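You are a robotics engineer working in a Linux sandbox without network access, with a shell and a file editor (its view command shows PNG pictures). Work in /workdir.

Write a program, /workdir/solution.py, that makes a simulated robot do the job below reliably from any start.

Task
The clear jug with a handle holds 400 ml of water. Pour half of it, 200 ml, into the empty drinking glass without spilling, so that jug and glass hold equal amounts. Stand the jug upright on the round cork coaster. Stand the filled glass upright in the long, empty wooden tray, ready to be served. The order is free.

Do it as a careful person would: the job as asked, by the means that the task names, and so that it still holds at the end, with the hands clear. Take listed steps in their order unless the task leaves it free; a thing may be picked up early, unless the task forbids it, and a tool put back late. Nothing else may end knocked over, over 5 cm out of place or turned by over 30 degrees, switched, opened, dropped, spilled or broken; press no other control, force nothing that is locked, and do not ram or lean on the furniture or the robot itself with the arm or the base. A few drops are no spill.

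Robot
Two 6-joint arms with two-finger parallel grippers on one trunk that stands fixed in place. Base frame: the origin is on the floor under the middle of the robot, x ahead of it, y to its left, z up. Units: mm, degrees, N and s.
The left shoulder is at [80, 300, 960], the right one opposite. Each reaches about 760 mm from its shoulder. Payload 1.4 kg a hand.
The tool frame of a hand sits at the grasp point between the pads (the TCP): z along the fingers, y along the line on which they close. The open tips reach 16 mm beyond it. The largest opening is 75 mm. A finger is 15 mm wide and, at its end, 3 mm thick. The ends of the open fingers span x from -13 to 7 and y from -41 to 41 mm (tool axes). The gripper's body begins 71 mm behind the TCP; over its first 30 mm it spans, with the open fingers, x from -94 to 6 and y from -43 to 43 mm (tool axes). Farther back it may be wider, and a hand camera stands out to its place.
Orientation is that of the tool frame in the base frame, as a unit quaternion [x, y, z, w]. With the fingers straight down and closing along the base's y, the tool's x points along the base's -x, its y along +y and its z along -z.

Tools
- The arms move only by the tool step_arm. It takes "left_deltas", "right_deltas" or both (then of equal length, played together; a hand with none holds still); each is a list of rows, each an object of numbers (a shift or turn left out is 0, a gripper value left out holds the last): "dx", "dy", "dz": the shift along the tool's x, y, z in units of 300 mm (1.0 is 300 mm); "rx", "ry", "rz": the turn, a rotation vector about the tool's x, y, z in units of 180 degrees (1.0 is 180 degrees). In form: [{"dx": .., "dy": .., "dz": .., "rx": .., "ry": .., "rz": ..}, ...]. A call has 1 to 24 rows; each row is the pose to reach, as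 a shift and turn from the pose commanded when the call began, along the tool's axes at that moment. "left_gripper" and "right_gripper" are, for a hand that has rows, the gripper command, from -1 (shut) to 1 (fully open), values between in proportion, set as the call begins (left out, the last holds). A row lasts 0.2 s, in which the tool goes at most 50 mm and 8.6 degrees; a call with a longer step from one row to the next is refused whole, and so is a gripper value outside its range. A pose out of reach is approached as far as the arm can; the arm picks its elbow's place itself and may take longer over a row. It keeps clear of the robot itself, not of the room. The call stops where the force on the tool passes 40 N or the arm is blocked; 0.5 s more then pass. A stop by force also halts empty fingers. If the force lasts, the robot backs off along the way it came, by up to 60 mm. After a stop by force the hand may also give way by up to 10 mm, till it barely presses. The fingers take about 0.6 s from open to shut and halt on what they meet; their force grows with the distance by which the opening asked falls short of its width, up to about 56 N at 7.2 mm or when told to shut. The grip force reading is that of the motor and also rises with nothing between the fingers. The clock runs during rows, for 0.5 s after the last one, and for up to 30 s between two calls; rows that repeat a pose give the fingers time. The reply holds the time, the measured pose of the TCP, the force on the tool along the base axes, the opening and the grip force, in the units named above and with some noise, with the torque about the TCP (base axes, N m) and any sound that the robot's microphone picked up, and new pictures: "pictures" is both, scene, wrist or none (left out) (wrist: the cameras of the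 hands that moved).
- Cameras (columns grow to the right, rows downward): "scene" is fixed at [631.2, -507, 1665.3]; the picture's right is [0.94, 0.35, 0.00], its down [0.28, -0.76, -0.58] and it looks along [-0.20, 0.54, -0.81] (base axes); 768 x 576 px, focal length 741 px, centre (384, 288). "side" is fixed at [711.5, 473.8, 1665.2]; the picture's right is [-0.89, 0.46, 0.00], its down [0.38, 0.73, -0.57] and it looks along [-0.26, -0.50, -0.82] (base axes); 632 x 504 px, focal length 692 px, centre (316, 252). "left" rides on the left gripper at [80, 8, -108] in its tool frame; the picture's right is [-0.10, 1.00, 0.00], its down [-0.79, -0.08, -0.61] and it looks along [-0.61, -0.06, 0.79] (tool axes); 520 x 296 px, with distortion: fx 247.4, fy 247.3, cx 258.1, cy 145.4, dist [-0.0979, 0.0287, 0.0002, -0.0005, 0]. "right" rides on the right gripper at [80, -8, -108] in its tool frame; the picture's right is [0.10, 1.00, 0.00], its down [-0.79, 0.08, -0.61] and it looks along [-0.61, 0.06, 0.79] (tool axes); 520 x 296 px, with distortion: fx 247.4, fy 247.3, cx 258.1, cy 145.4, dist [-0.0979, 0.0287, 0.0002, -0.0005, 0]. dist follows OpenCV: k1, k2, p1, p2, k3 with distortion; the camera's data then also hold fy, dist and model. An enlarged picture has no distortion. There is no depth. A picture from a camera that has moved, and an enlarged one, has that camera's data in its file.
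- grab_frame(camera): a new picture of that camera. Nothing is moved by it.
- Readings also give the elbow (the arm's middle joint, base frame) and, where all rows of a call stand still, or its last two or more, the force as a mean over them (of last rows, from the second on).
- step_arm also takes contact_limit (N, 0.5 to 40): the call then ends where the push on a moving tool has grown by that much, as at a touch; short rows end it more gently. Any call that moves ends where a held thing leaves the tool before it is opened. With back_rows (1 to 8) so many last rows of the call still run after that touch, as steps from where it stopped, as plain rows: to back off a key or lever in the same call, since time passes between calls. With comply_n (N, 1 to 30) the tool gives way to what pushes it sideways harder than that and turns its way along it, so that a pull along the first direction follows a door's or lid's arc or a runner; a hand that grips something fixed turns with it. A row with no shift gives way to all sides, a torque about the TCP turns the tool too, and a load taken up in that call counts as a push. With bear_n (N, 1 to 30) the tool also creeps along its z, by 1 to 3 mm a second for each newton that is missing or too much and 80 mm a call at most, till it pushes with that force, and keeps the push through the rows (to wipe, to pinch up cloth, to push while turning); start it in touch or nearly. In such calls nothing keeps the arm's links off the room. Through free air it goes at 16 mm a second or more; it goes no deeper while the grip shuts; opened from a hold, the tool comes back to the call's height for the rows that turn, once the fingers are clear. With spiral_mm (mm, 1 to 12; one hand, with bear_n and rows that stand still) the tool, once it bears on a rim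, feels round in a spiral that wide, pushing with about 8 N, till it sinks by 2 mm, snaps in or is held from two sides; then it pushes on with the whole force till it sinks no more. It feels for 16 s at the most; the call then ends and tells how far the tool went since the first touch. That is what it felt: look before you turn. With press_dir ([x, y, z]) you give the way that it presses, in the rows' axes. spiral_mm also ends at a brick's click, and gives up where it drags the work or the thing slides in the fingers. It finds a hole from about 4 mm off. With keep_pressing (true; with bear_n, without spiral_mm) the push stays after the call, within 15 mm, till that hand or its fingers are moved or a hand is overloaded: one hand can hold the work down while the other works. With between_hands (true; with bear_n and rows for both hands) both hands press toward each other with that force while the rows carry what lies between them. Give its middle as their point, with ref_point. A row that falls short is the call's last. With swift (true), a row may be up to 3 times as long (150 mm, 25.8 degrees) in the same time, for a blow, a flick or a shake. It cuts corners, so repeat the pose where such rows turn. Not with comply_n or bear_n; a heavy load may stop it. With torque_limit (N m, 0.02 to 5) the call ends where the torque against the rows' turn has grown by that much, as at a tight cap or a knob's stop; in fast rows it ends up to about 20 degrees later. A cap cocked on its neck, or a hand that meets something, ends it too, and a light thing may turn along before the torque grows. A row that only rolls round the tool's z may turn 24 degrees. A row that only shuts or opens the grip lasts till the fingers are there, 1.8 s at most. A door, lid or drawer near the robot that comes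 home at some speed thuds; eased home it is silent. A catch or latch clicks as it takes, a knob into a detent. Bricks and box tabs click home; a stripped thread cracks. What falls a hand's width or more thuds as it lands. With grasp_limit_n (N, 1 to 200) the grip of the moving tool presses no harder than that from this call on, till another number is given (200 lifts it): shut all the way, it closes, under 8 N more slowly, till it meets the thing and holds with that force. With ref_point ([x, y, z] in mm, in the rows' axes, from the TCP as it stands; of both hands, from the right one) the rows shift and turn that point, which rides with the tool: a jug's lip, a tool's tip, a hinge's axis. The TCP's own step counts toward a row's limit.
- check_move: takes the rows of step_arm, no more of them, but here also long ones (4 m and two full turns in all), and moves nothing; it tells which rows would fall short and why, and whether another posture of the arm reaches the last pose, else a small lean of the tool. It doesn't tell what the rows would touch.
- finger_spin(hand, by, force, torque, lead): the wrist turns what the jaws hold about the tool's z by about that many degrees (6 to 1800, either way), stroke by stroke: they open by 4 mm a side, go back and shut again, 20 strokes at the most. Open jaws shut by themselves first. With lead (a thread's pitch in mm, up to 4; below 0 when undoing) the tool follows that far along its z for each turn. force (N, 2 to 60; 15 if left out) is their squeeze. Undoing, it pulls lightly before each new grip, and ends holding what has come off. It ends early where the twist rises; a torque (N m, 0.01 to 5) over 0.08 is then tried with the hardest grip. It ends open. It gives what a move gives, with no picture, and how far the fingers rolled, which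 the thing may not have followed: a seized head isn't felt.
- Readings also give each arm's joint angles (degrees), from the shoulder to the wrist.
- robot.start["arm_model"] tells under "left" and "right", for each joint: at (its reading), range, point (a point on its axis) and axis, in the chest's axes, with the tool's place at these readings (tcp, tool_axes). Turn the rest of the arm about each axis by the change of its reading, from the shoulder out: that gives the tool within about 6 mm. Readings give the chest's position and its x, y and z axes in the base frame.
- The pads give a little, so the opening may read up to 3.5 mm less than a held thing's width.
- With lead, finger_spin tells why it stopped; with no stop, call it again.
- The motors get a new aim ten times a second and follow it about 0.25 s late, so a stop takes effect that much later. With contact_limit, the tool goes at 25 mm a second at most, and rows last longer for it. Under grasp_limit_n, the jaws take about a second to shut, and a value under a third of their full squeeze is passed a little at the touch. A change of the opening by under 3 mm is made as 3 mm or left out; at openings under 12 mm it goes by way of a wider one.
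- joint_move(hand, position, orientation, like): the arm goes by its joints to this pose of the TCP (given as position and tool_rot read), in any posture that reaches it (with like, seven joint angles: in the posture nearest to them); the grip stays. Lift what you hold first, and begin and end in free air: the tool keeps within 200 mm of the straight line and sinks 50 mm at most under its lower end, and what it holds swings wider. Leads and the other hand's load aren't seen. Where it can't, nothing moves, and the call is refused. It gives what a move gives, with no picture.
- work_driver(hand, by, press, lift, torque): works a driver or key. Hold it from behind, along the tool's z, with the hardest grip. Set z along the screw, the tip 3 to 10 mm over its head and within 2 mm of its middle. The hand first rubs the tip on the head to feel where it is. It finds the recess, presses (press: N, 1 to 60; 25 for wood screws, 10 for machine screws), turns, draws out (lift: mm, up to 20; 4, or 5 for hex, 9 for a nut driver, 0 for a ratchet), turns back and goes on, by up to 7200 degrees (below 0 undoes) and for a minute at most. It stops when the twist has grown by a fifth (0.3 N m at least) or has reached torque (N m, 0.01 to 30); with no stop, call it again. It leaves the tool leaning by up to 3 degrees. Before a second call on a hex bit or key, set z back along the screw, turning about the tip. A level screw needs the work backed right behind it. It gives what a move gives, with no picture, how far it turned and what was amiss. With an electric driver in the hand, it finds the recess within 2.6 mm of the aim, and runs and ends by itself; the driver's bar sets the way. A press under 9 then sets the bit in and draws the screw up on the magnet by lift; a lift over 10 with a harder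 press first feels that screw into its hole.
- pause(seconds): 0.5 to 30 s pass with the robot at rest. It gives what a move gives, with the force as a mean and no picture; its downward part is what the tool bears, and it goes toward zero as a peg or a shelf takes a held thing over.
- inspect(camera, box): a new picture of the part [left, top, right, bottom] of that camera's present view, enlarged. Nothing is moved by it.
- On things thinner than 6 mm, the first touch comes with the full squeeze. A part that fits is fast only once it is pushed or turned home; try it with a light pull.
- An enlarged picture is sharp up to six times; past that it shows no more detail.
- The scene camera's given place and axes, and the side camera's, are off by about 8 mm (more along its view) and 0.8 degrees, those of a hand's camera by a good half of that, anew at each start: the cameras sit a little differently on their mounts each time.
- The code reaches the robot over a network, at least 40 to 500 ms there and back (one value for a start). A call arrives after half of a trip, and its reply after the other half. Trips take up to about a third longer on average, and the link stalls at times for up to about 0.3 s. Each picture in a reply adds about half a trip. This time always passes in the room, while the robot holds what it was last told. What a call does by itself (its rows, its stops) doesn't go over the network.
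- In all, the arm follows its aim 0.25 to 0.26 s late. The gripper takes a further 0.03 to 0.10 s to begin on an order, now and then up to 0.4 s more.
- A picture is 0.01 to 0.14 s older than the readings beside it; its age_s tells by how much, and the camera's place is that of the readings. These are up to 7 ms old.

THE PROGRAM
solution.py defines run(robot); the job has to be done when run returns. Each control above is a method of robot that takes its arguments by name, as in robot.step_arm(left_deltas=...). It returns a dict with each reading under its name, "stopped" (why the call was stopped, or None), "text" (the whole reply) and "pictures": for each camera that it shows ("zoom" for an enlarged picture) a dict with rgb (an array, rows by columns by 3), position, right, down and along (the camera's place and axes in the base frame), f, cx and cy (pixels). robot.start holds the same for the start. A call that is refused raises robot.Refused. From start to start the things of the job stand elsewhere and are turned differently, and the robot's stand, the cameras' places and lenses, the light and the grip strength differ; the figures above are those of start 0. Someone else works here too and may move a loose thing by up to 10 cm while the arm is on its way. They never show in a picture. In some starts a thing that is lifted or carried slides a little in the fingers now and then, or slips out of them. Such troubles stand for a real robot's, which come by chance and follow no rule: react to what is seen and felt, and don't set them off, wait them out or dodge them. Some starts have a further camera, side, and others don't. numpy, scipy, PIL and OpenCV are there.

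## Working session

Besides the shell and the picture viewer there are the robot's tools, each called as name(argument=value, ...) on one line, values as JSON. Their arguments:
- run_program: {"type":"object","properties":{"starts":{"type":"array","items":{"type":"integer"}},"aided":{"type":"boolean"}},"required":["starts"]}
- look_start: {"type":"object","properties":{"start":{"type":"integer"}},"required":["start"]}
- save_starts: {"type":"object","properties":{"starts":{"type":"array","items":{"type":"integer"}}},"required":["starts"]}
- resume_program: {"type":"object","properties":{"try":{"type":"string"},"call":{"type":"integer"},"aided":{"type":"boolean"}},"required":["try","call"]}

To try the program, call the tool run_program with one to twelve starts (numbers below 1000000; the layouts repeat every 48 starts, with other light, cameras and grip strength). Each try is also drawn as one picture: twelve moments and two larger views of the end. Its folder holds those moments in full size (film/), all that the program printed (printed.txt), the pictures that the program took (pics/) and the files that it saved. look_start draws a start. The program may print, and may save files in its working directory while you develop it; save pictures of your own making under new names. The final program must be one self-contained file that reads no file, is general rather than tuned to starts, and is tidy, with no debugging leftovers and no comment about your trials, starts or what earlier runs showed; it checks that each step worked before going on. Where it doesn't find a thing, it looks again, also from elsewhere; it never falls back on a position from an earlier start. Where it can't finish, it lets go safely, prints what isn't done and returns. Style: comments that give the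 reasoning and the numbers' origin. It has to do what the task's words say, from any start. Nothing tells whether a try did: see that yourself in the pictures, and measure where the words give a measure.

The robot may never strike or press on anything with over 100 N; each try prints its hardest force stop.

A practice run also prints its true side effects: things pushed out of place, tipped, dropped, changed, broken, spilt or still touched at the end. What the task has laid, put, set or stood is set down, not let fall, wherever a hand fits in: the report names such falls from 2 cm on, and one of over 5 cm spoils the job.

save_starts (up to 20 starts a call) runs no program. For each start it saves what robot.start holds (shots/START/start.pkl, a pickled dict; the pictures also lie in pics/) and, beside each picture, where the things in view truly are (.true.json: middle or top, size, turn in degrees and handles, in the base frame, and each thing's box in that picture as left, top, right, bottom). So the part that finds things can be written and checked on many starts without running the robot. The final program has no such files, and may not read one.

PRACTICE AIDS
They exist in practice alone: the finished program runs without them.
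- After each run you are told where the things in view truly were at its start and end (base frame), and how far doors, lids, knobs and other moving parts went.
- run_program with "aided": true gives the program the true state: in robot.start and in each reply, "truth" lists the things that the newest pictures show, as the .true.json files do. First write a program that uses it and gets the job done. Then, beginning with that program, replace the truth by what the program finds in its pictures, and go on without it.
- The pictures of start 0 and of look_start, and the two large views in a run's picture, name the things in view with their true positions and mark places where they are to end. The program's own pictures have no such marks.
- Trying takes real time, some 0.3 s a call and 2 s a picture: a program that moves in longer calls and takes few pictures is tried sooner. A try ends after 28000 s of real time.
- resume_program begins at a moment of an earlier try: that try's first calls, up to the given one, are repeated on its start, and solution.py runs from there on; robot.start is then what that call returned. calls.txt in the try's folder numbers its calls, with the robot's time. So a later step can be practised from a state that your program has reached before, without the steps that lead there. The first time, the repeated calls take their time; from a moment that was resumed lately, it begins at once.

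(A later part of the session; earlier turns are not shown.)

run_program(starts=[36,37,38,39,40,41,42,43,44,45,46,47], aided=false)

```text
start 36: the program ran to its end; ended at 430 s after 331 calls; force stops 0; side effects: none; picture: runs/060_start36/film.png
truly, at the start (base frame, mm): water jug middle [693.0, -212.0, 834.0], turned 16.0 degrees; tumbler middle [557.0, 152.0, 796.0], turned 90.0 degrees; coaster top [507.0, -156.0, 756.0], turned -40.0 degrees; string tray top [714.0, 51.0, 754.0], turned 75.0 degrees; practice notebook middle [520.0, 300.0, 758.0], turned -84.0 degrees; pencil middle [490.0, 415.0, 756.0], turned 7.0 degrees; coaster middle [507.0, -156.0, 753.0], turned -40.0 degrees; mahogany ukulele middle [527.0, 720.0, 789.0], turned -26.0 degrees; computer mouse middle [780.0, 245.0, 771.0], turned -80.0 degrees; desk pad middle [644.0, 604.0, 751.0], turned -90.0 degrees; string tray middle [714.0, 51.0, 770.0], turned 75.0 degrees; desk lamp arm middle [727.0, 305.0, 1181.0], turned to 0.1 degrees (shut -25.0, open 30.0); mahogany ukulele a string middle [546.0, 719.0, 818.0], slid to 0.0 (shut 0.0, open 3.0)
truly, at the end (base frame, mm): water jug middle [504.0, -166.0, 840.0], turned -120.0 degrees; tumbler middle [710.0, 49.0, 800.0], turned 75.0 degrees; coaster top [509.0, -156.0, 756.0], turned -38.0 degrees; string tray top [714.0, 51.0, 754.0], turned 75.0 degrees; mahogany ukulele middle [527.0, 720.0, 789.0], turned -26.0 degrees; pencil middle [490.0, 415.0, 756.0], turned 7.0 degrees; mahogany ukulele g string middle [516.0, 734.0, 818.0], slid to 0.0 (shut 0.0, open 3.0); mahogany ukulele c string middle [526.0, 729.0, 818.0], slid to 0.0 (shut 0.0, open 3.0); mahogany ukulele e string middle [536.0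, 724.0, 818.0], slid to 0.0 (shut 0.0, open 3.0); mahogany ukulele a string middle [546.0, 719.0, 818.0], slid to 0.0 (shut 0.0, open 3.0); practice notebook middle [520.0, 300.0, 758.0], turned -84.0 degrees
truly, parts that move: desk lamp arm turns from -25 (shut) to 30 (open) degrees: 0.1 at the start, 0.1 to 0.1 on the way, 0.1 at the end; mahogany ukulele a string slides from 0 (shut) to 3 (open) mm: 0 at the start, 0 to 0 on the way, 0 at the end; mahogany ukulele g string slides from 0 (shut) to 3 (open) mm: 0 at the start, 0 to 0 on the way, 0 at the end; mahogany ukulele c string slides from 0 (shut) to 3 (open) mm: 0 at the start, 0 to 0 on the way, 0 at the end; mahogany ukulele e string slides from 0 (shut) to 3 (open) mm: 0 at the start, 0 to 0 on the way, 0 at the end; desk lamp button slides from 0 (shut) to 3 (open) mm: -0 at the start, -0 to -0 on the way, -0 at the end
Done: the glass holds 198 ml.

start 37: the program ran to its end; ended at 356 s after 343 calls; force stops 0; side effects: none; picture: runs/060_start37/film.png
truly, at the start (base frame, mm): water jug middle [549.0, -103.0, 834.0], turned 116.0 degrees; tumbler middle [403.0, 35.0, 796.0], turned 28.0 degrees; coaster top [394.0, -185.0, 756.0], turned -25.0 degrees; string tray top [691.0, 134.0, 754.0], turned 18.0 degrees; practice notebook middle [470.0, 350.0, 758.0], turned -84.0 degrees; coaster middle [394.0, -185.0, 753.0], turned -25.0 degrees; pencil middle [440.0, 465.0, 756.0], turned 7.0 degrees; computer mouse middle [730.0, 295.0, 771.0], turned -80.0 degrees; string tray middle [691.0, 134.0, 770.0], turned 18.0 degrees; mahogany ukulele middle [477.0, 770.0, 789.0], turned -26.0 degrees; desk lamp arm middle [677.0, 355.0, 1181.0], turned to 0.1 degrees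 (shut -25.0, open 30.0); desk pad middle [594.0, 654.0, 751.0], turned -90.0 degrees
truly, at the end (base frame, mm): water jug middle [406.0, -198.0, 840.0], turned -43.0 degrees; tumbler middle [644.0, 118.0, 800.0], turned 49.0 degrees; coaster top [394.0, -185.0, 756.0], turned -25.0 degrees; string tray top [691.0, 134.0, 754.0], turned 18.0 degrees; pencil middle [440.0, 465.0, 756.0], turned 7.0 degrees; mahogany ukulele middle [477.0, 770.0, 789.0], turned -26.0 degrees; practice notebook middle [470.0, 350.0, 758.0], turned -84.0 degrees; coaster middle [394.0, -185.0, 753.0], turned -25.0 degrees
truly, parts that move: desk lamp arm turns from -25 (shut) to 30 (open) degrees: 0.1 at the start, 0.1 to 0.1 on the way, 0.1 at the end; desk lamp button slides from 0 (shut) to 3 (open) mm: -0 at the start, -0 to -0 on the way, -0 at the end; mahogany ukulele c string slides from 0 (shut) to 3 (open) mm: 0 at the start, 0 to 0 on the way, 0 at the end
Done: the glass holds 197 ml.

start 38: the program ran to its end; ended at 479 s after 296 calls; force stops 0; side effects: none; picture: runs/060_start38/film.png
truly, at the start (base frame, mm): water jug middle [477.0, -160.0, 834.0], turned -99.0 degrees; tumbler middle [380.0, 123.0, 796.0], turned 146.0 degrees; coaster top [349.0, -105.0, 756.0], turned 177.0 degrees; string tray top [657.0, 13.0, 754.0], turned 1.0 degrees; practice notebook middle [470.0, 300.0, 758.0], turned -84.0 degrees; pencil middle [440.0, 415.0, 756.0], turned 7.0 degrees; coaster middle [349.0, -105.0, 753.0], turned 177.0 degrees; mahogany ukulele middle [477.0, 720.0, 789.0], turned -26.0 degrees; computer mouse middle [730.0, 245.0, 771.0], turned -80.0 degrees; desk pad middle [594.0, 604.0, 751.0], turned -90.0 degrees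; string tray middle [657.0, 13.0, 770.0], turned 1.0 degrees; desk lamp arm middle [677.0, 305.0, 1181.0], turned to 0.1 degrees (shut -25.0, open 30.0); mahogany ukulele a string middle [496.0, 719.0, 818.0], slid to 0.0 (shut 0.0, open 3.0); mahogany ukulele e string middle [486.0, 724.0, 818.0], slid to 0.0 (shut 0.0, open 3.0); keyboard middle [755.0, 515.0, 765.0], turned -86.0 degrees; mahogany ukulele c string middle [476.0, 729.0, 818.0], slid to 0.0 (shut 0.0, open 3.0)
truly, at the end (base frame, mm): water jug middle [376.0, -110.0, 840.0], turned -9.0 degrees; tumbler middle [625.0, 6.0, 800.0], turned 145.0 degrees; coaster top [350.0, -104.0, 756.0], turned 177.0 degrees; string tray top [657.0, 13.0, 754.0], turned 1.0 degrees; mahogany ukulele middle [477.0, 720.0, 789.0], turned -26.0 degrees; pencil middle [440.0, 415.0, 756.0], turned 7.0 degrees; mahogany ukulele g string middle [466.0, 734.0, 818.0], slid to 0.0 (shut 0.0, open 3.0); mahogany ukulele c string middle [476.0, 729.0, 818.0], slid to 0.0 (shut 0.0, open 3.0); mahogany ukulele e string middle [486.0, 724.0, 818.0], slid to 0.0 (shut 0.0, open 3.0); mahogany ukulele a string middle [496.0, 719.0, 818.0], slid to 0.0 (shut 0.0, open 3.0); thick old black string middle [427.0, 778.0, 753.0]; practice notebook middle [470.0, 300.0, 758.0], turned -84.0 degrees; felt pick middle [351.0, 821.0, 754.0], turned -90.0 degrees; desk pad middle [594.0, 604.0, 751.0], turned -90.0 degrees
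truly, parts that move: desk lamp arm turns from -25 (shut) to 30 (open) degrees: 0.1 at the start, 0.1 to 0.1 on the way, 0.1 at the end; mahogany ukulele a string slides from 0 (shut) to 3 (open) mm: 0 at the start, 0 to 0 on the way, 0 at the end; mahogany ukulele e string slides from 0 (shut) to 3 (open) mm: 0 at the start, 0 to 0 on the way, 0 at the end; mahogany ukulele c string slides from 0 (shut) to 3 (open) mm: 0 at the start, 0 to 0 on the way, 0 at the end; mahogany ukulele g string slides from 0 (shut) to 3 (open) mm: 0 at the start, 0 to 0 on the way, 0 at the end; desk lamp button slides from 0 (shut) to 3 (open) mm: -0 at the start, -0 to -0 on the way, -0 at the end
Done: the glass holds 204 ml.

start 39: the program ran to its end; ended at 711 s after 564 calls; force stops 0; side effects: water jug tipped; spilled 397 ml or g; water jug was dropped, not set down; something was spilt; picture: runs/060_start39/film.png
truly, at the start (base frame, mm): water jug middle [566.0, -125.0, 834.0], turned 103.0 degrees; tumbler middle [500.0, 128.0, 796.0], turned 117.0 degrees; coaster top [397.0, -154.0, 756.0], turned 70.0 degrees; string tray top [748.0, 99.0, 754.0], turned 82.0 degrees; practice notebook middle [470.0, 350.0, 758.0], turned -84.0 degrees; coaster middle [397.0, -154.0, 753.0], turned 70.0 degrees; pencil middle [440.0, 465.0, 756.0], turned 7.0 degrees; computer mouse middle [730.0, 295.0, 771.0], turned -80.0 degrees; mahogany ukulele middle [477.0, 770.0, 789.0], turned -26.0 degrees; desk lamp arm middle [677.0, 355.0, 1181.0], turned to 0.1 degrees (shut -25.0, open 30.0); string tray middle [748.0, 99.0, 770.0], turned 82.0 degrees; desk pad middle [594.0, 654.0, 751.0], turned -90.0 degrees
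truly, at the end (base frame, mm): water jug middle [590.0, -70.0, 787.0], turned -12.0 degrees; tumbler middle [500.0, 128.0, 796.0], turned 117.0 degrees; coaster top [397.0, -154.0, 756.0], turned 71.0 degrees; string tray top [748.0, 99.0, 754.0], turned 82.0 degrees; pencil middle [440.0, 465.0, 756.0], turned 7.0 degrees; mahogany ukulele middle [477.0, 770.0, 789.0], turned -26.0 degrees; practice notebook middle [470.0, 350.0, 758.0], turned -84.0 degrees; mahogany ukulele g string middle [466.0, 784.0, 818.0], slid to 0.0 (shut 0.0, open 3.0); mahogany ukulele c string middle [476.0, 779.0, 818.0], slid to 0.0 (shut 0.0, open 3.0); mahogany ukulele e string middle [486.0, 774.0, 818.0], slid to 0.0 (shut 0.0, open 3.0); mahogany ukulele a string middle [496.0, 769.0, 818.0], slid to 0.0 (shut 0.0, open 3.0); felt pick middle [351.0, 871.0, 754.0], turned -90.0 degrees
truly, parts that move: desk lamp arm turns from -25 (shut) to 30 (open) degrees: 0.1 at the start, 0.1 to 0.1 on the way, 0.1 at the end; mahogany ukulele g string slides from 0 (shut) to 3 (open) mm: 0 at the start, 0 to 0 on the way, 0 at the end; mahogany ukulele c string slides from 0 (shut) to 3 (open) mm: 0 at the start, 0 to 0 on the way, 0 at the end; mahogany ukulele e string slides from 0 (shut) to 3 (open) mm: 0 at the start, 0 to 0 on the way, 0 at the end; mahogany ukulele a string slides from 0 (shut) to 3 (open) mm: 0 at the start, 0 to 0 on the way, 0 at the end; desk lamp button slides from 0 (shut) to 3 (open) mm: -0 at the start, -0 to -0 on the way, -0 at the end
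Trouble: the right arm stopped: stopped (right hand): the held thing left the tool; the commanded pose is now the measured one.
Trouble: the jug is not to be seen standing anywhere.
Trouble: the jug is not to be seen standing anywhere.
Trouble: the jug is not to be seen standing anywhere.
Trouble: the jug is not to be seen standing anywhere.
Not done: the water is not shared; jug and glass are not seen to stand where they should.

start 40: the program ran to its end; ended at 356 s after 325 calls; force stops 0; side effects: none; picture: runs/060_start40/film.png
truly, at the start (base frame, mm): water jug middle [456.0, -138.0, 834.0], turned 76.0 degrees; tumbler middle [386.0, 174.0, 796.0], turned 134.0 degrees; coaster top [321.0, -171.0, 756.0], turned -169.0 degrees; string tray top [672.0, -17.0, 754.0], turned -59.0 degrees; practice notebook middle [420.0, 350.0, 758.0], turned -84.0 degrees; coaster middle [321.0, -171.0, 753.0], turned -169.0 degrees; pencil middle [390.0, 465.0, 756.0], turned 7.0 degrees; computer mouse middle [680.0, 295.0, 771.0], turned -80.0 degrees; desk lamp arm middle [627.0, 355.0, 1181.0], turned to 0.1 degrees (shut -25.0, open 30.0); mahogany ukulele middle [427.0, 770.0, 789.0], turned -26.0 degrees; desk pad middle [544.0, 654.0, 751.0], turned -90.0 degrees; string tray middle [672.0, -17.0, 770.0], turned -59.0 degrees; keyboard middle [705.0, 565.0, 765.0], turned -86.0 degrees
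truly, at the end (base frame, mm): water jug middle [347.0, -177.0, 840.0], turned -21.0 degrees; tumbler middle [647.0, 24.0, 800.0], turned 144.0 degrees; coaster top [321.0, -171.0, 756.0], turned -168.0 degrees; string tray top [672.0, -17.0, 754.0], turned -59.0 degrees; mahogany ukulele middle [427.0, 770.0, 789.0], turned -26.0 degrees; pencil middle [390.0, 465.0, 756.0], turned 7.0 degrees; practice notebook middle [420.0, 350.0, 758.0], turned -84.0 degrees; desk pad middle [544.0, 654.0, 751.0], turned -90.0 degrees; felt pick middle [301.0, 871.0, 754.0], turned -90.0 degrees; desk lamp arm middle [627.0, 355.0, 1181.0], turned to 0.1 degrees (shut -25.0, open 30.0)
truly, parts that move: desk lamp arm turns from -25 (shut) to 30 (open) degrees: 0.1 at the start, 0.1 to 0.1 on the way, 0.1 at the end; desk lamp button slides from 0 (shut) to 3 (open) mm: -0 at the start, -0 to -0 on the way, -0 at the end; mahogany ukulele c string slides from 0 (shut) to 3 (open) mm: 0 at the start, 0 to 0 on the way, 0 at the end; top desk drawer unit drawer slides from 0 (shut) to 455 (open) mm: 0 at the start, 0 to 0 on the way, 0 at the end
Trouble: there is no way to carry the jug by its rim.
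Trouble: there is no way to carry the jug by its rim.
Trouble: there is no way to carry the jug by its rim.
Trouble: there is no way to carry the jug by its rim.
Not done: the jug is not on the coaster.

start 41: the program ran to its end; ended at 290 s after 255 calls; force stops 0; side effects: none; picture: runs/060_start41/film.png
truly, at the start (base frame, mm): water jug middle [497.0, -39.0, 834.0], turned -41.0 degrees; tumbler middle [327.0, 67.0, 796.0], turned 173.0 degrees; coaster top [309.0, -206.0, 756.0], turned -63.0 degrees; string tray top [689.0, 22.0, 754.0], turned 77.0 degrees; practice notebook middle [420.0, 300.0, 758.0], turned -84.0 degrees; pencil middle [390.0, 415.0, 756.0], turned 7.0 degrees; coaster middle [309.0, -206.0, 753.0], turned -63.0 degrees; computer mouse middle [680.0, 245.0, 771.0], turned -80.0 degrees; mahogany ukulele middle [427.0, 720.0, 789.0], turned -26.0 degrees; desk pad middle [544.0, 604.0, 751.0], turned -90.0 degrees; desk lamp arm middle [627.0, 305.0, 1181.0], turned to 0.1 degrees (shut -25.0, open 30.0); keyboard middle [705.0, 515.0, 765.0], turned -86.0 degrees; string tray middle [689.0, 22.0, 770.0], turned 77.0 degrees
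truly, at the end (base frame, mm): water jug middle [328.0, -216.0, 840.0], turned -21.0 degrees; tumbler middle [702.0, 14.0, 800.0], turned -142.0 degrees; coaster top [309.0, -205.0, 756.0], turned -63.0 degrees; string tray top [689.0, 22.0, 754.0], turned 77.0 degrees; mahogany ukulele middle [427.0, 720.0, 789.0], turned -26.0 degrees; pencil middle [390.0, 415.0, 756.0], turned 7.0 degrees; practice notebook middle [420.0, 300.0, 758.0], turned -84.0 degrees; desk pad middle [544.0, 604.0, 751.0], turned -90.0 degrees; coaster middle [309.0, -205.0, 753.0], turned -63.0 degrees
truly, parts that move: desk lamp arm turns from -25 (shut) to 30 (open) degrees: 0.1 at the start, 0.1 to 0.1 on the way, 0.1 at the end; mahogany ukulele g string slides from 0 (shut) to 3 (open) mm: 0 at the start, 0 to 0 on the way, 0 at the end; mahogany ukulele c string slides from 0 (shut) to 3 (open) mm: 0 at the start, 0 to 0 on the way, 0 at the end; mahogany ukulele e string slides from 0 (shut) to 3 (open) mm: 0 at the start, 0 to 0 on the way, 0 at the end; desk lamp button slides from 0 (shut) to 3 (open) mm: -0 at the start, -0 to -0 on the way, -0 at the end
Done: the glass holds 195 ml.

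start 42: the program ran to its end; ended at 372 s after 318 calls; force stops 0; side effects: none; picture: runs/060_start42/film.png
truly, at the start (base frame, mm): water jug middle [524.0, -278.0, 834.0], turned -116.0 degrees; tumbler middle [499.0, 50.0, 796.0], turned -95.0 degrees; coaster top [393.0, -110.0, 756.0], turned -41.0 degrees; string tray top [725.0, -5.0, 754.0], turned 140.0 degrees; pencil middle [440.0, 365.0, 756.0], turned 7.0 degrees; practice notebook middle [470.0, 250.0, 758.0], turned -84.0 degrees; mahogany ukulele middle [477.0, 670.0, 789.0], turned -26.0 degrees; desk pad middle [594.0, 554.0, 751.0], turned -90.0 degrees; computer mouse middle [730.0, 195.0, 771.0], turned -80.0 degrees; mahogany ukulele a string middle [496.0, 669.0, 818.0], slid to 0.0 (shut 0.0, open 3.0); mahogany ukulele e string middle [486.0, 674.0, 818.0], slid to 0.0 (shut 0.0, open 3.0); mahogany ukulele c string middle [476.0, 679.0, 818.0], slid to 0.0 (shut 0.0, open 3.0); mahogany ukulele g string middle [466.0, 684.0, 818.0], slid to 0.0 (shut 0.0, open 3.0); desk lamp arm middle [677.0, 255.0, 1181.0], turned to 0.1 degrees (shut -25.0, open 30.0); keyboard middle [755.0, 465.0, 765.0], turned -86.0 degrees; coaster middle [393.0, -110.0, 753.0], turned -41.0 degrees
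truly, at the end (base frame, mm): water jug middle [408.0, -120.0, 840.0], turned -30.0 degrees; tumbler middle [662.0, 55.0, 800.0], turned -110.0 degrees; coaster top [394.0, -109.0, 756.0], turned -40.0 degrees; string tray top [722.0, -3.0, 754.0], turned 140.0 degrees; mahogany ukulele middle [477.0, 670.0, 789.0], turned -26.0 degrees; mahogany ukulele g string middle [466.0, 684.0, 818.0], slid to 0.0 (shut 0.0, open 3.0); mahogany ukulele c string middle [476.0, 679.0, 818.0], slid to 0.0 (shut 0.0, open 3.0); mahogany ukulele e string middle [486.0, 674.0, 818.0], slid to 0.0 (shut 0.0, open 3.0); mahogany ukulele a string middle [496.0, 669.0, 818.0], slid to 0.0 (shut 0.0, open 3.0); pencil middle [440.0, 365.0, 756.0], turned 7.0 degrees; felt pick middle [351.0, 771.0, 754.0], turned -90.0 degrees; desk pad middle [594.0, 554.0, 751.0], turned -90.0 degrees; practice notebook middle [470.0, 250.0, 758.0], turned -84.0 degrees
truly, parts that move: mahogany ukulele a string slides from 0 (shut) to 3 (open) mm: 0 at the start, 0 to 0 on the way, 0 at the end; mahogany ukulele e string slides from 0 (shut) to 3 (open) mm: 0 at the start, 0 to 0 on the way, 0 at the end; mahogany ukulele c string slides from 0 (shut) to 3 (open) mm: 0 at the start, 0 to 0 on the way, 0 at the end; mahogany ukulele g string slides from 0 (shut) to 3 (open) mm: 0 at the start, 0 to 0 on the way, 0 at the end; desk lamp arm turns from -25 (shut) to 30 (open) degrees: 0.1 at the start, 0.1 to 0.1 on the way, 0.1 at the end; desk lamp button slides from 0 (shut) to 3 (open) mm: -0 at the start, -0 to -0 on the way, -0 at the end; top desk drawer unit drawer slides from 0 (shut) to 455 (open) mm: 0 at the start, 0 to 0 on the way, 0 at the end
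Done: the glass holds 193 ml.

start 43: the program ran to its end; ended at 467 s after 354 calls; force stops 0; side effects: none; picture: runs/060_start43/film.png
truly, at the start (base frame, mm): water jug middle [478.0, -178.0, 834.0], turned 90.0 degrees; tumbler middle [300.0, 146.0, 796.0], turned -145.0 degrees; coaster top [352.0, -175.0, 756.0], turned 163.0 degrees; string tray top [692.0, -33.0, 754.0], turned -55.0 degrees; practice notebook middle [420.0, 350.0, 758.0], turned -84.0 degrees; coaster middle [352.0, -175.0, 753.0], turned 163.0 degrees; pencil middle [390.0, 465.0, 756.0], turned 7.0 degrees; computer mouse middle [680.0, 295.0, 771.0], turned -80.0 degrees; desk lamp arm middle [627.0, 355.0, 1181.0], turned to 0.1 degrees (shut -25.0, open 30.0); mahogany ukulele middle [427.0, 770.0, 789.0], turned -26.0 degrees; desk pad middle [544.0, 654.0, 751.0], turned -90.0 degrees; string tray middle [692.0, -33.0, 770.0], turned -55.0 degrees; keyboard middle [705.0, 565.0, 765.0], turned -86.0 degrees
truly, at the end (base frame, mm): water jug middle [374.0, -172.0, 840.0], turned -12.0 degrees; tumbler middle [663.0, 4.0, 800.0], turned -172.0 degrees; string tray top [692.0, -33.0, 754.0], turned -56.0 degrees; mahogany ukulele middle [427.0, 770.0, 789.0], turned -26.0 degrees; pencil middle [390.0, 465.0, 756.0], turned 7.0 degrees; practice notebook middle [420.0, 350.0, 758.0], turned -84.0 degrees; mahogany ukulele c string middle [426.0, 779.0, 818.0], slid to 0.0 (shut 0.0, open 3.0); desk pad middle [544.0, 654.0, 751.0], turned -90.0 degrees; felt pick middle [301.0, 871.0, 754.0], turned -90.0 degrees; desk lamp arm middle [627.0, 355.0, 1181.0], turned to 0.1 degrees (shut -25.0, open 30.0)
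truly, parts that move: desk lamp arm turns from -25 (shut) to 30 (open) degrees: 0.1 at the start, 0.1 to 0.1 on the way, 0.1 at the end; mahogany ukulele c string slides from 0 (shut) to 3 (open) mm: 0 at the start, 0 to 0 on the way, 0 at the end; desk lamp button slides from 0 (shut) to 3 (open) mm: -0 at the start, -0 to -0 on the way, -0 at the end; top desk drawer unit drawer slides from 0 (shut) to 455 (open) mm: 0 at the start, 0 to 0 on the way, 0 at the end; mahogany ukulele g string slides from 0 (shut) to 3 (open) mm: 0 at the start, 0 to 0 on the way, 0 at the end; mahogany ukulele e string slides from 0 (shut) to 3 (open) mm: 0 at the start, 0 to 0 on the way, 0 at the end; mahogany ukulele a string slides from 0 (shut) to 3 (open) mm: 0 at the start, 0 to 0 on the way, 0 at the end
Done: the glass holds 199 ml.

start 44: the program ran to its end; ended at 390 s after 338 calls; force stops 0; side effects: none; picture: runs/060_start44/film.png
truly, at the start (base frame, mm): water jug middle [567.0, -170.0, 834.0], turned 100.0 degrees; tumbler middle [328.0, 117.0, 796.0], turned 21.0 degrees; coaster top [303.0, -129.0, 756.0], turned -20.0 degrees; string tray top [699.0, 89.0, 754.0], turned 98.0 degrees; practice notebook middle [420.0, 350.0, 758.0], turned -84.0 degrees; pencil middle [390.0, 465.0, 756.0], turned 7.0 degrees; coaster middle [303.0, -129.0, 753.0], turned -20.0 degrees; computer mouse middle [680.0, 295.0, 771.0], turned -80.0 degrees; desk lamp arm middle [627.0, 355.0, 1181.0], turned to 0.1 degrees (shut -25.0, open 30.0); mahogany ukulele middle [427.0, 770.0, 789.0], turned -26.0 degrees; string tray middle [699.0, 89.0, 770.0], turned 98.0 degrees; desk pad middle [544.0, 654.0, 751.0], turned -90.0 degrees; keyboard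 middle [705.0, 565.0, 765.0], turned -86.0 degrees
truly, at the end (base frame, mm): water jug middle [321.0, -131.0, 840.0], turned -6.0 degrees; tumbler middle [706.0, 111.0, 800.0], turned 89.0 degrees; coaster top [302.0, -130.0, 756.0], turned -19.0 degrees; string tray top [699.0, 89.0, 754.0], turned 98.0 degrees; pencil middle [390.0, 465.0, 756.0], turned 7.0 degrees; mahogany ukulele middle [427.0, 770.0, 789.0], turned -26.0 degrees; practice notebook middle [420.0, 350.0, 758.0], turned -84.0 degrees; mahogany ukulele g string middle [416.0, 784.0, 818.0], slid to 0.0 (shut 0.0, open 3.0); mahogany ukulele c string middle [426.0, 779.0, 818.0], slid to 0.0 (shut 0.0, open 3.0); mahogany ukulele e string middle [436.0, 774.0, 818.0], slid to 0.0 (shut 0.0, open 3.0); mahogany ukulele a string middle [446.0, 769.0, 818.0], slid to 0.0 (shut 0.0, open 3.0); desk pad middle [544.0, 654.0, 751.0], turned -90.0 degrees; felt pick middle [301.0, 871.0, 754.0], turned -90.0 degrees; desk lamp arm middle [627.0, 355.0, 1181.0], turned to 0.1 degrees (shut -25.0, open 30.0)
truly, parts that move: desk lamp arm turns from -25 (shut) to 30 (open) degrees: 0.1 at the start, 0.1 to 0.1 on the way, 0.1 at the end; mahogany ukulele c string slides from 0 (shut) to 3 (open) mm: 0 at the start, 0 to 0 on the way, 0 at the end; mahogany ukulele g string slides from 0 (shut) to 3 (open) mm: 0 at the start, 0 to 0 on the way, 0 at the end; mahogany ukulele e string slides from 0 (shut) to 3 (open) mm: 0 at the start, 0 to 0 on the way, 0 at the end; mahogany ukulele a string slides from 0 (shut) to 3 (open) mm: 0 at the start, 0 to 0 on the way, 0 at the end; desk lamp button slides from 0 (shut) to 3 (open) mm: -0 at the start, -0 to -0 on the way, -0 at the end
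Done: the glass holds 197 ml.

start 45: the program ran to its end; ended at 438 s after 350 calls; force stops 0; side effects: none; picture: runs/060_start45/film.png
truly, at the start (base frame, mm): water jug middle [506.0, -184.0, 834.0], turned 92.0 degrees; tumbler middle [502.0, 16.0, 796.0], turned 132.0 degrees; coaster top [364.0, -89.0, 756.0], turned -29.0 degrees; string tray top [735.0, -43.0, 754.0], turned -61.0 degrees; practice notebook middle [470.0, 300.0, 758.0], turned -84.0 degrees; pencil middle [440.0, 415.0, 756.0], turned 7.0 degrees; coaster middle [364.0, -89.0, 753.0], turned -29.0 degrees; mahogany ukulele middle [477.0, 720.0, 789.0], turned -26.0 degrees; computer mouse middle [730.0, 245.0, 771.0], turned -80.0 degrees; desk pad middle [594.0, 604.0, 751.0], turned -90.0 degrees; desk lamp arm middle [677.0, 305.0, 1181.0], turned to 0.1 degrees (shut -25.0, open 30.0); mahogany ukulele a string middle [496.0, 719.0, 818.0], slid to 0.0 (shut 0.0, open 3.0); mahogany ukulele e string middle [486.0, 724.0, 818.0], slid to 0.0 (shut 0.0, open 3.0); keyboard middle [755.0, 515.0, 765.0], turned -86.0 degrees; mahogany ukulele c string middle [476.0, 729.0, 818.0], slid to 0.0 (shut 0.0, open 3.0); string tray middle [735.0, -43.0, 770.0], turned -61.0 degrees
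truly, at the end (base frame, mm): water jug middle [386.0, -88.0, 840.0], turned -15.0 degrees; tumbler middle [708.0, 11.0, 800.0], turned 127.0 degrees; coaster top [363.0, -90.0, 756.0], turned -28.0 degrees; string tray top [735.0, -43.0, 754.0], turned -61.0 degrees; mahogany ukulele middle [477.0, 720.0, 789.0], turned -26.0 degrees; pencil middle [440.0, 415.0, 756.0], turned 7.0 degrees; mahogany ukulele g string middle [466.0, 734.0, 818.0], slid to 0.0 (shut 0.0, open 3.0); mahogany ukulele c string middle [476.0, 729.0, 818.0], slid to 0.0 (shut 0.0, open 3.0); mahogany ukulele e string middle [486.0, 724.0, 818.0], slid to 0.0 (shut 0.0, open 3.0); mahogany ukulele a string middle [496.0, 719.0, 818.0], slid to 0.0 (shut 0.0, open 3.0); practice notebook middle [470.0, 300.0, 758.0], turned -84.0 degrees; felt pick middle [351.0, 821.0, 754.0], turned -90.0 degrees; desk pad middle [594.0, 604.0, 751.0], turned -90.0 degrees
truly, parts that move: desk lamp arm turns from -25 (shut) to 30 (open) degrees: 0.1 at the start, 0.1 to 0.1 on the way, 0.1 at the end; mahogany ukulele a string slides from 0 (shut) to 3 (open) mm: 0 at the start, 0 to 0 on the way, 0 at the end; mahogany ukulele e string slides from 0 (shut) to 3 (open) mm: 0 at the start, 0 to 0 on the way, 0 at the end; mahogany ukulele c string slides from 0 (shut) to 3 (open) mm: 0 at the start, 0 to 0 on the way, 0 at the end; mahogany ukulele g string slides from 0 (shut) to 3 (open) mm: 0 at the start, 0 to 0 on the way, 0 at the end; desk lamp button slides from 0 (shut) to 3 (open) mm: -0 at the start, -0 to -0 on the way, -0 at the end
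Trouble: the right arm stopped: stopped in row 12 (right hand): the held thing left the tool; the commanded pose is now the measured one.
Done: the glass holds 196 ml.

start 46: the program ran to its end; ended at 315 s after 292 calls; force stops 0; side effects: none; picture: runs/060_start46/film.png
truly, at the start (base frame, mm): water jug middle [600.0, -192.0, 834.0], turned -103.0 degrees; tumbler middle [486.0, 175.0, 796.0], turned -134.0 degrees; coaster top [410.0, -101.0, 756.0], turned -165.0 degrees; string tray top [688.0, 66.0, 754.0], turned -127.0 degrees; practice notebook middle [420.0, 350.0, 758.0], turned -84.0 degrees; pencil middle [390.0, 465.0, 756.0], turned 7.0 degrees; coaster middle [410.0, -101.0, 753.0], turned -165.0 degrees; computer mouse middle [680.0, 295.0, 771.0], turned -80.0 degrees; desk lamp arm middle [627.0, 355.0, 1181.0], turned to 0.1 degrees (shut -25.0, open 30.0); mahogany ukulele middle [427.0, 770.0, 789.0], turned -26.0 degrees; string tray middle [688.0, 66.0, 770.0], turned -127.0 degrees; desk pad middle [544.0, 654.0, 751.0], turned -90.0 degrees; keyboard middle [705.0, 565.0, 765.0], turned -86.0 degrees
truly, at the end (base frame, mm): water jug middle [414.0, -119.0, 840.0], turned -92.0 degrees; tumbler middle [677.0, 45.0, 800.0], turned -159.0 degrees; coaster top [411.0, -100.0, 756.0], turned -165.0 degrees; string tray top [688.0, 66.0, 754.0], turned -127.0 degrees; pencil middle [390.0, 465.0, 756.0], turned 7.0 degrees; mahogany ukulele middle [427.0, 770.0, 789.0], turned -26.0 degrees; practice notebook middle [420.0, 350.0, 758.0], turned -84.0 degrees; mahogany ukulele g string middle [416.0, 784.0, 818.0], slid to 0.0 (shut 0.0, open 3.0); mahogany ukulele c string middle [426.0, 779.0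, 818.0], slid to 0.0 (shut 0.0, open 3.0); mahogany ukulele e string middle [436.0, 774.0, 818.0], slid to 0.0 (shut 0.0, open 3.0); desk pad middle [544.0, 654.0, 751.0], turned -90.0 degrees; thick old black string middle [377.0, 828.0, 753.0]; felt pick middle [301.0, 871.0, 754.0], turned -90.0 degrees; desk lamp arm middle [627.0, 355.0, 1181.0], turned to 0.1 degrees (shut -25.0, open 30.0)
truly, parts that move: desk lamp arm turns from -25 (shut) to 30 (open) degrees: 0.1 at the start, 0.1 to 0.1 on the way, 0.1 at the end; mahogany ukulele g string slides from 0 (shut) to 3 (open) mm: 0 at the start, 0 to 0 on the way, 0 at the end; mahogany ukulele c string slides from 0 (shut) to 3 (open) mm: 0 at the start, 0 to 0 on the way, 0 at the end; mahogany ukulele e string slides from 0 (shut) to 3 (open) mm: 0 at the start, 0 to 0 on the way, 0 at the end; desk lamp button slides from 0 (shut) to 3 (open) mm: -0 at the start, -0 to -0 on the way, -0 at the end
Done: the glass holds 195 ml.

start 47: the program ran to its end; ended at 326 s after 282 calls; force stops 0; side effects: none; picture: runs/060_start47/film.png
truly, at the start (base frame, mm): water jug middle [585.0, -94.0, 834.0], turned 4.0 degrees; tumbler middle [429.0, 158.0, 796.0], turned -175.0 degrees; coaster top [405.0, -103.0, 756.0], turned 27.0 degrees; string tray top [740.0, 82.0, 754.0], turned -91.0 degrees; practice notebook middle [470.0, 350.0, 758.0], turned -84.0 degrees; pencil middle [440.0, 465.0, 756.0], turned 7.0 degrees; coaster middle [405.0, -103.0, 753.0], turned 27.0 degrees; computer mouse middle [730.0, 295.0, 771.0], turned -80.0 degrees; mahogany ukulele middle [477.0, 770.0, 789.0], turned -26.0 degrees; desk lamp arm middle [677.0, 355.0, 1181.0], turned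 to 0.1 degrees (shut -25.0, open 30.0); desk pad middle [594.0, 654.0, 751.0], turned -90.0 degrees; string tray middle [740.0, 82.0, 770.0], turned -91.0 degrees
truly, at the end (base frame, mm): water jug middle [424.0, -117.0, 840.0], turned -39.0 degrees; tumbler middle [747.0, 122.0, 800.0], turned 178.0 degrees; coaster top [405.0, -104.0, 756.0], turned 29.0 degrees; string tray top [740.0, 82.0, 754.0], turned -91.0 degrees; pencil middle [440.0, 465.0, 756.0], turned 7.0 degrees; mahogany ukulele middle [477.0, 770.0, 789.0], turned -26.0 degrees; practice notebook middle [470.0, 350.0, 758.0], turned -84.0 degrees; mahogany ukulele g string middle [466.0, 784.0, 818.0], slid to 0.0 (shut 0.0, open 3.0); mahogany ukulele c string middle [476.0, 779.0, 818.0], slid to 0.0 (shut 0.0, open 3.0); mahogany ukulele e string middle [486.0, 774.0, 818.0], slid to 0.0 (shut 0.0, open 3.0); mahogany ukulele a string middle [496.0, 769.0, 818.0], slid to 0.0 (shut 0.0, open 3.0); thick old black string middle [427.0, 828.0, 753.0]; felt pick middle [351.0, 871.0, 754.0], turned -90.0 degrees
truly, parts that move: desk lamp arm turns from -25 (shut) to 30 (open) degrees: 0.1 at the start, 0.1 to 0.1 on the way, 0.1 at the end; mahogany ukulele g string slides from 0 (shut) to 3 (open) mm: 0 at the start, 0 to 0 on the way, 0 at the end; mahogany ukulele c string slides from 0 (shut) to 3 (open) mm: 0 at the start, 0 to 0 on the way, 0 at the end; mahogany ukulele e string slides from 0 (shut) to 3 (open) mm: 0 at the start, 0 to 0 on the way, 0 at the end; mahogany ukulele a string slides from 0 (shut) to 3 (open) mm: 0 at the start, 0 to 0 on the way, 0 at the end; desk lamp button slides from 0 (shut) to 3 (open) mm: -0 at the start, -0 to -0 on the way, -0 at the end
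Done: the glass holds 199 ml.
```

```bash
cd /workdir; ls; ls runs | tail -30; wc -l src/*.py solution.py
```

```text
__pycache__
dev
pics
runs
shots
solution.py
src
start0
view
055_start252803
055_start271023
055_start28
055_start605050
055_start720248
056_start183431
057_start720248
058_start183431
059_start111182
059_start183431
059_start19
059_start4803
059_start4825
059_start602945
059_start636434
059_start639240
059_start720248
059_start765822
060_start36
060_start37
060_start38
060_start39
060_start40
060_start41
060_start42
060_start43
060_start44
060_start45
060_start46
060_start47
   104 src/a_head.py
   178 src/b_arm.py
   372 src/c_plan.py
   515 src/d_sight.py
   526 src/e_job.py
  1695 solution.py
  3390 total
```

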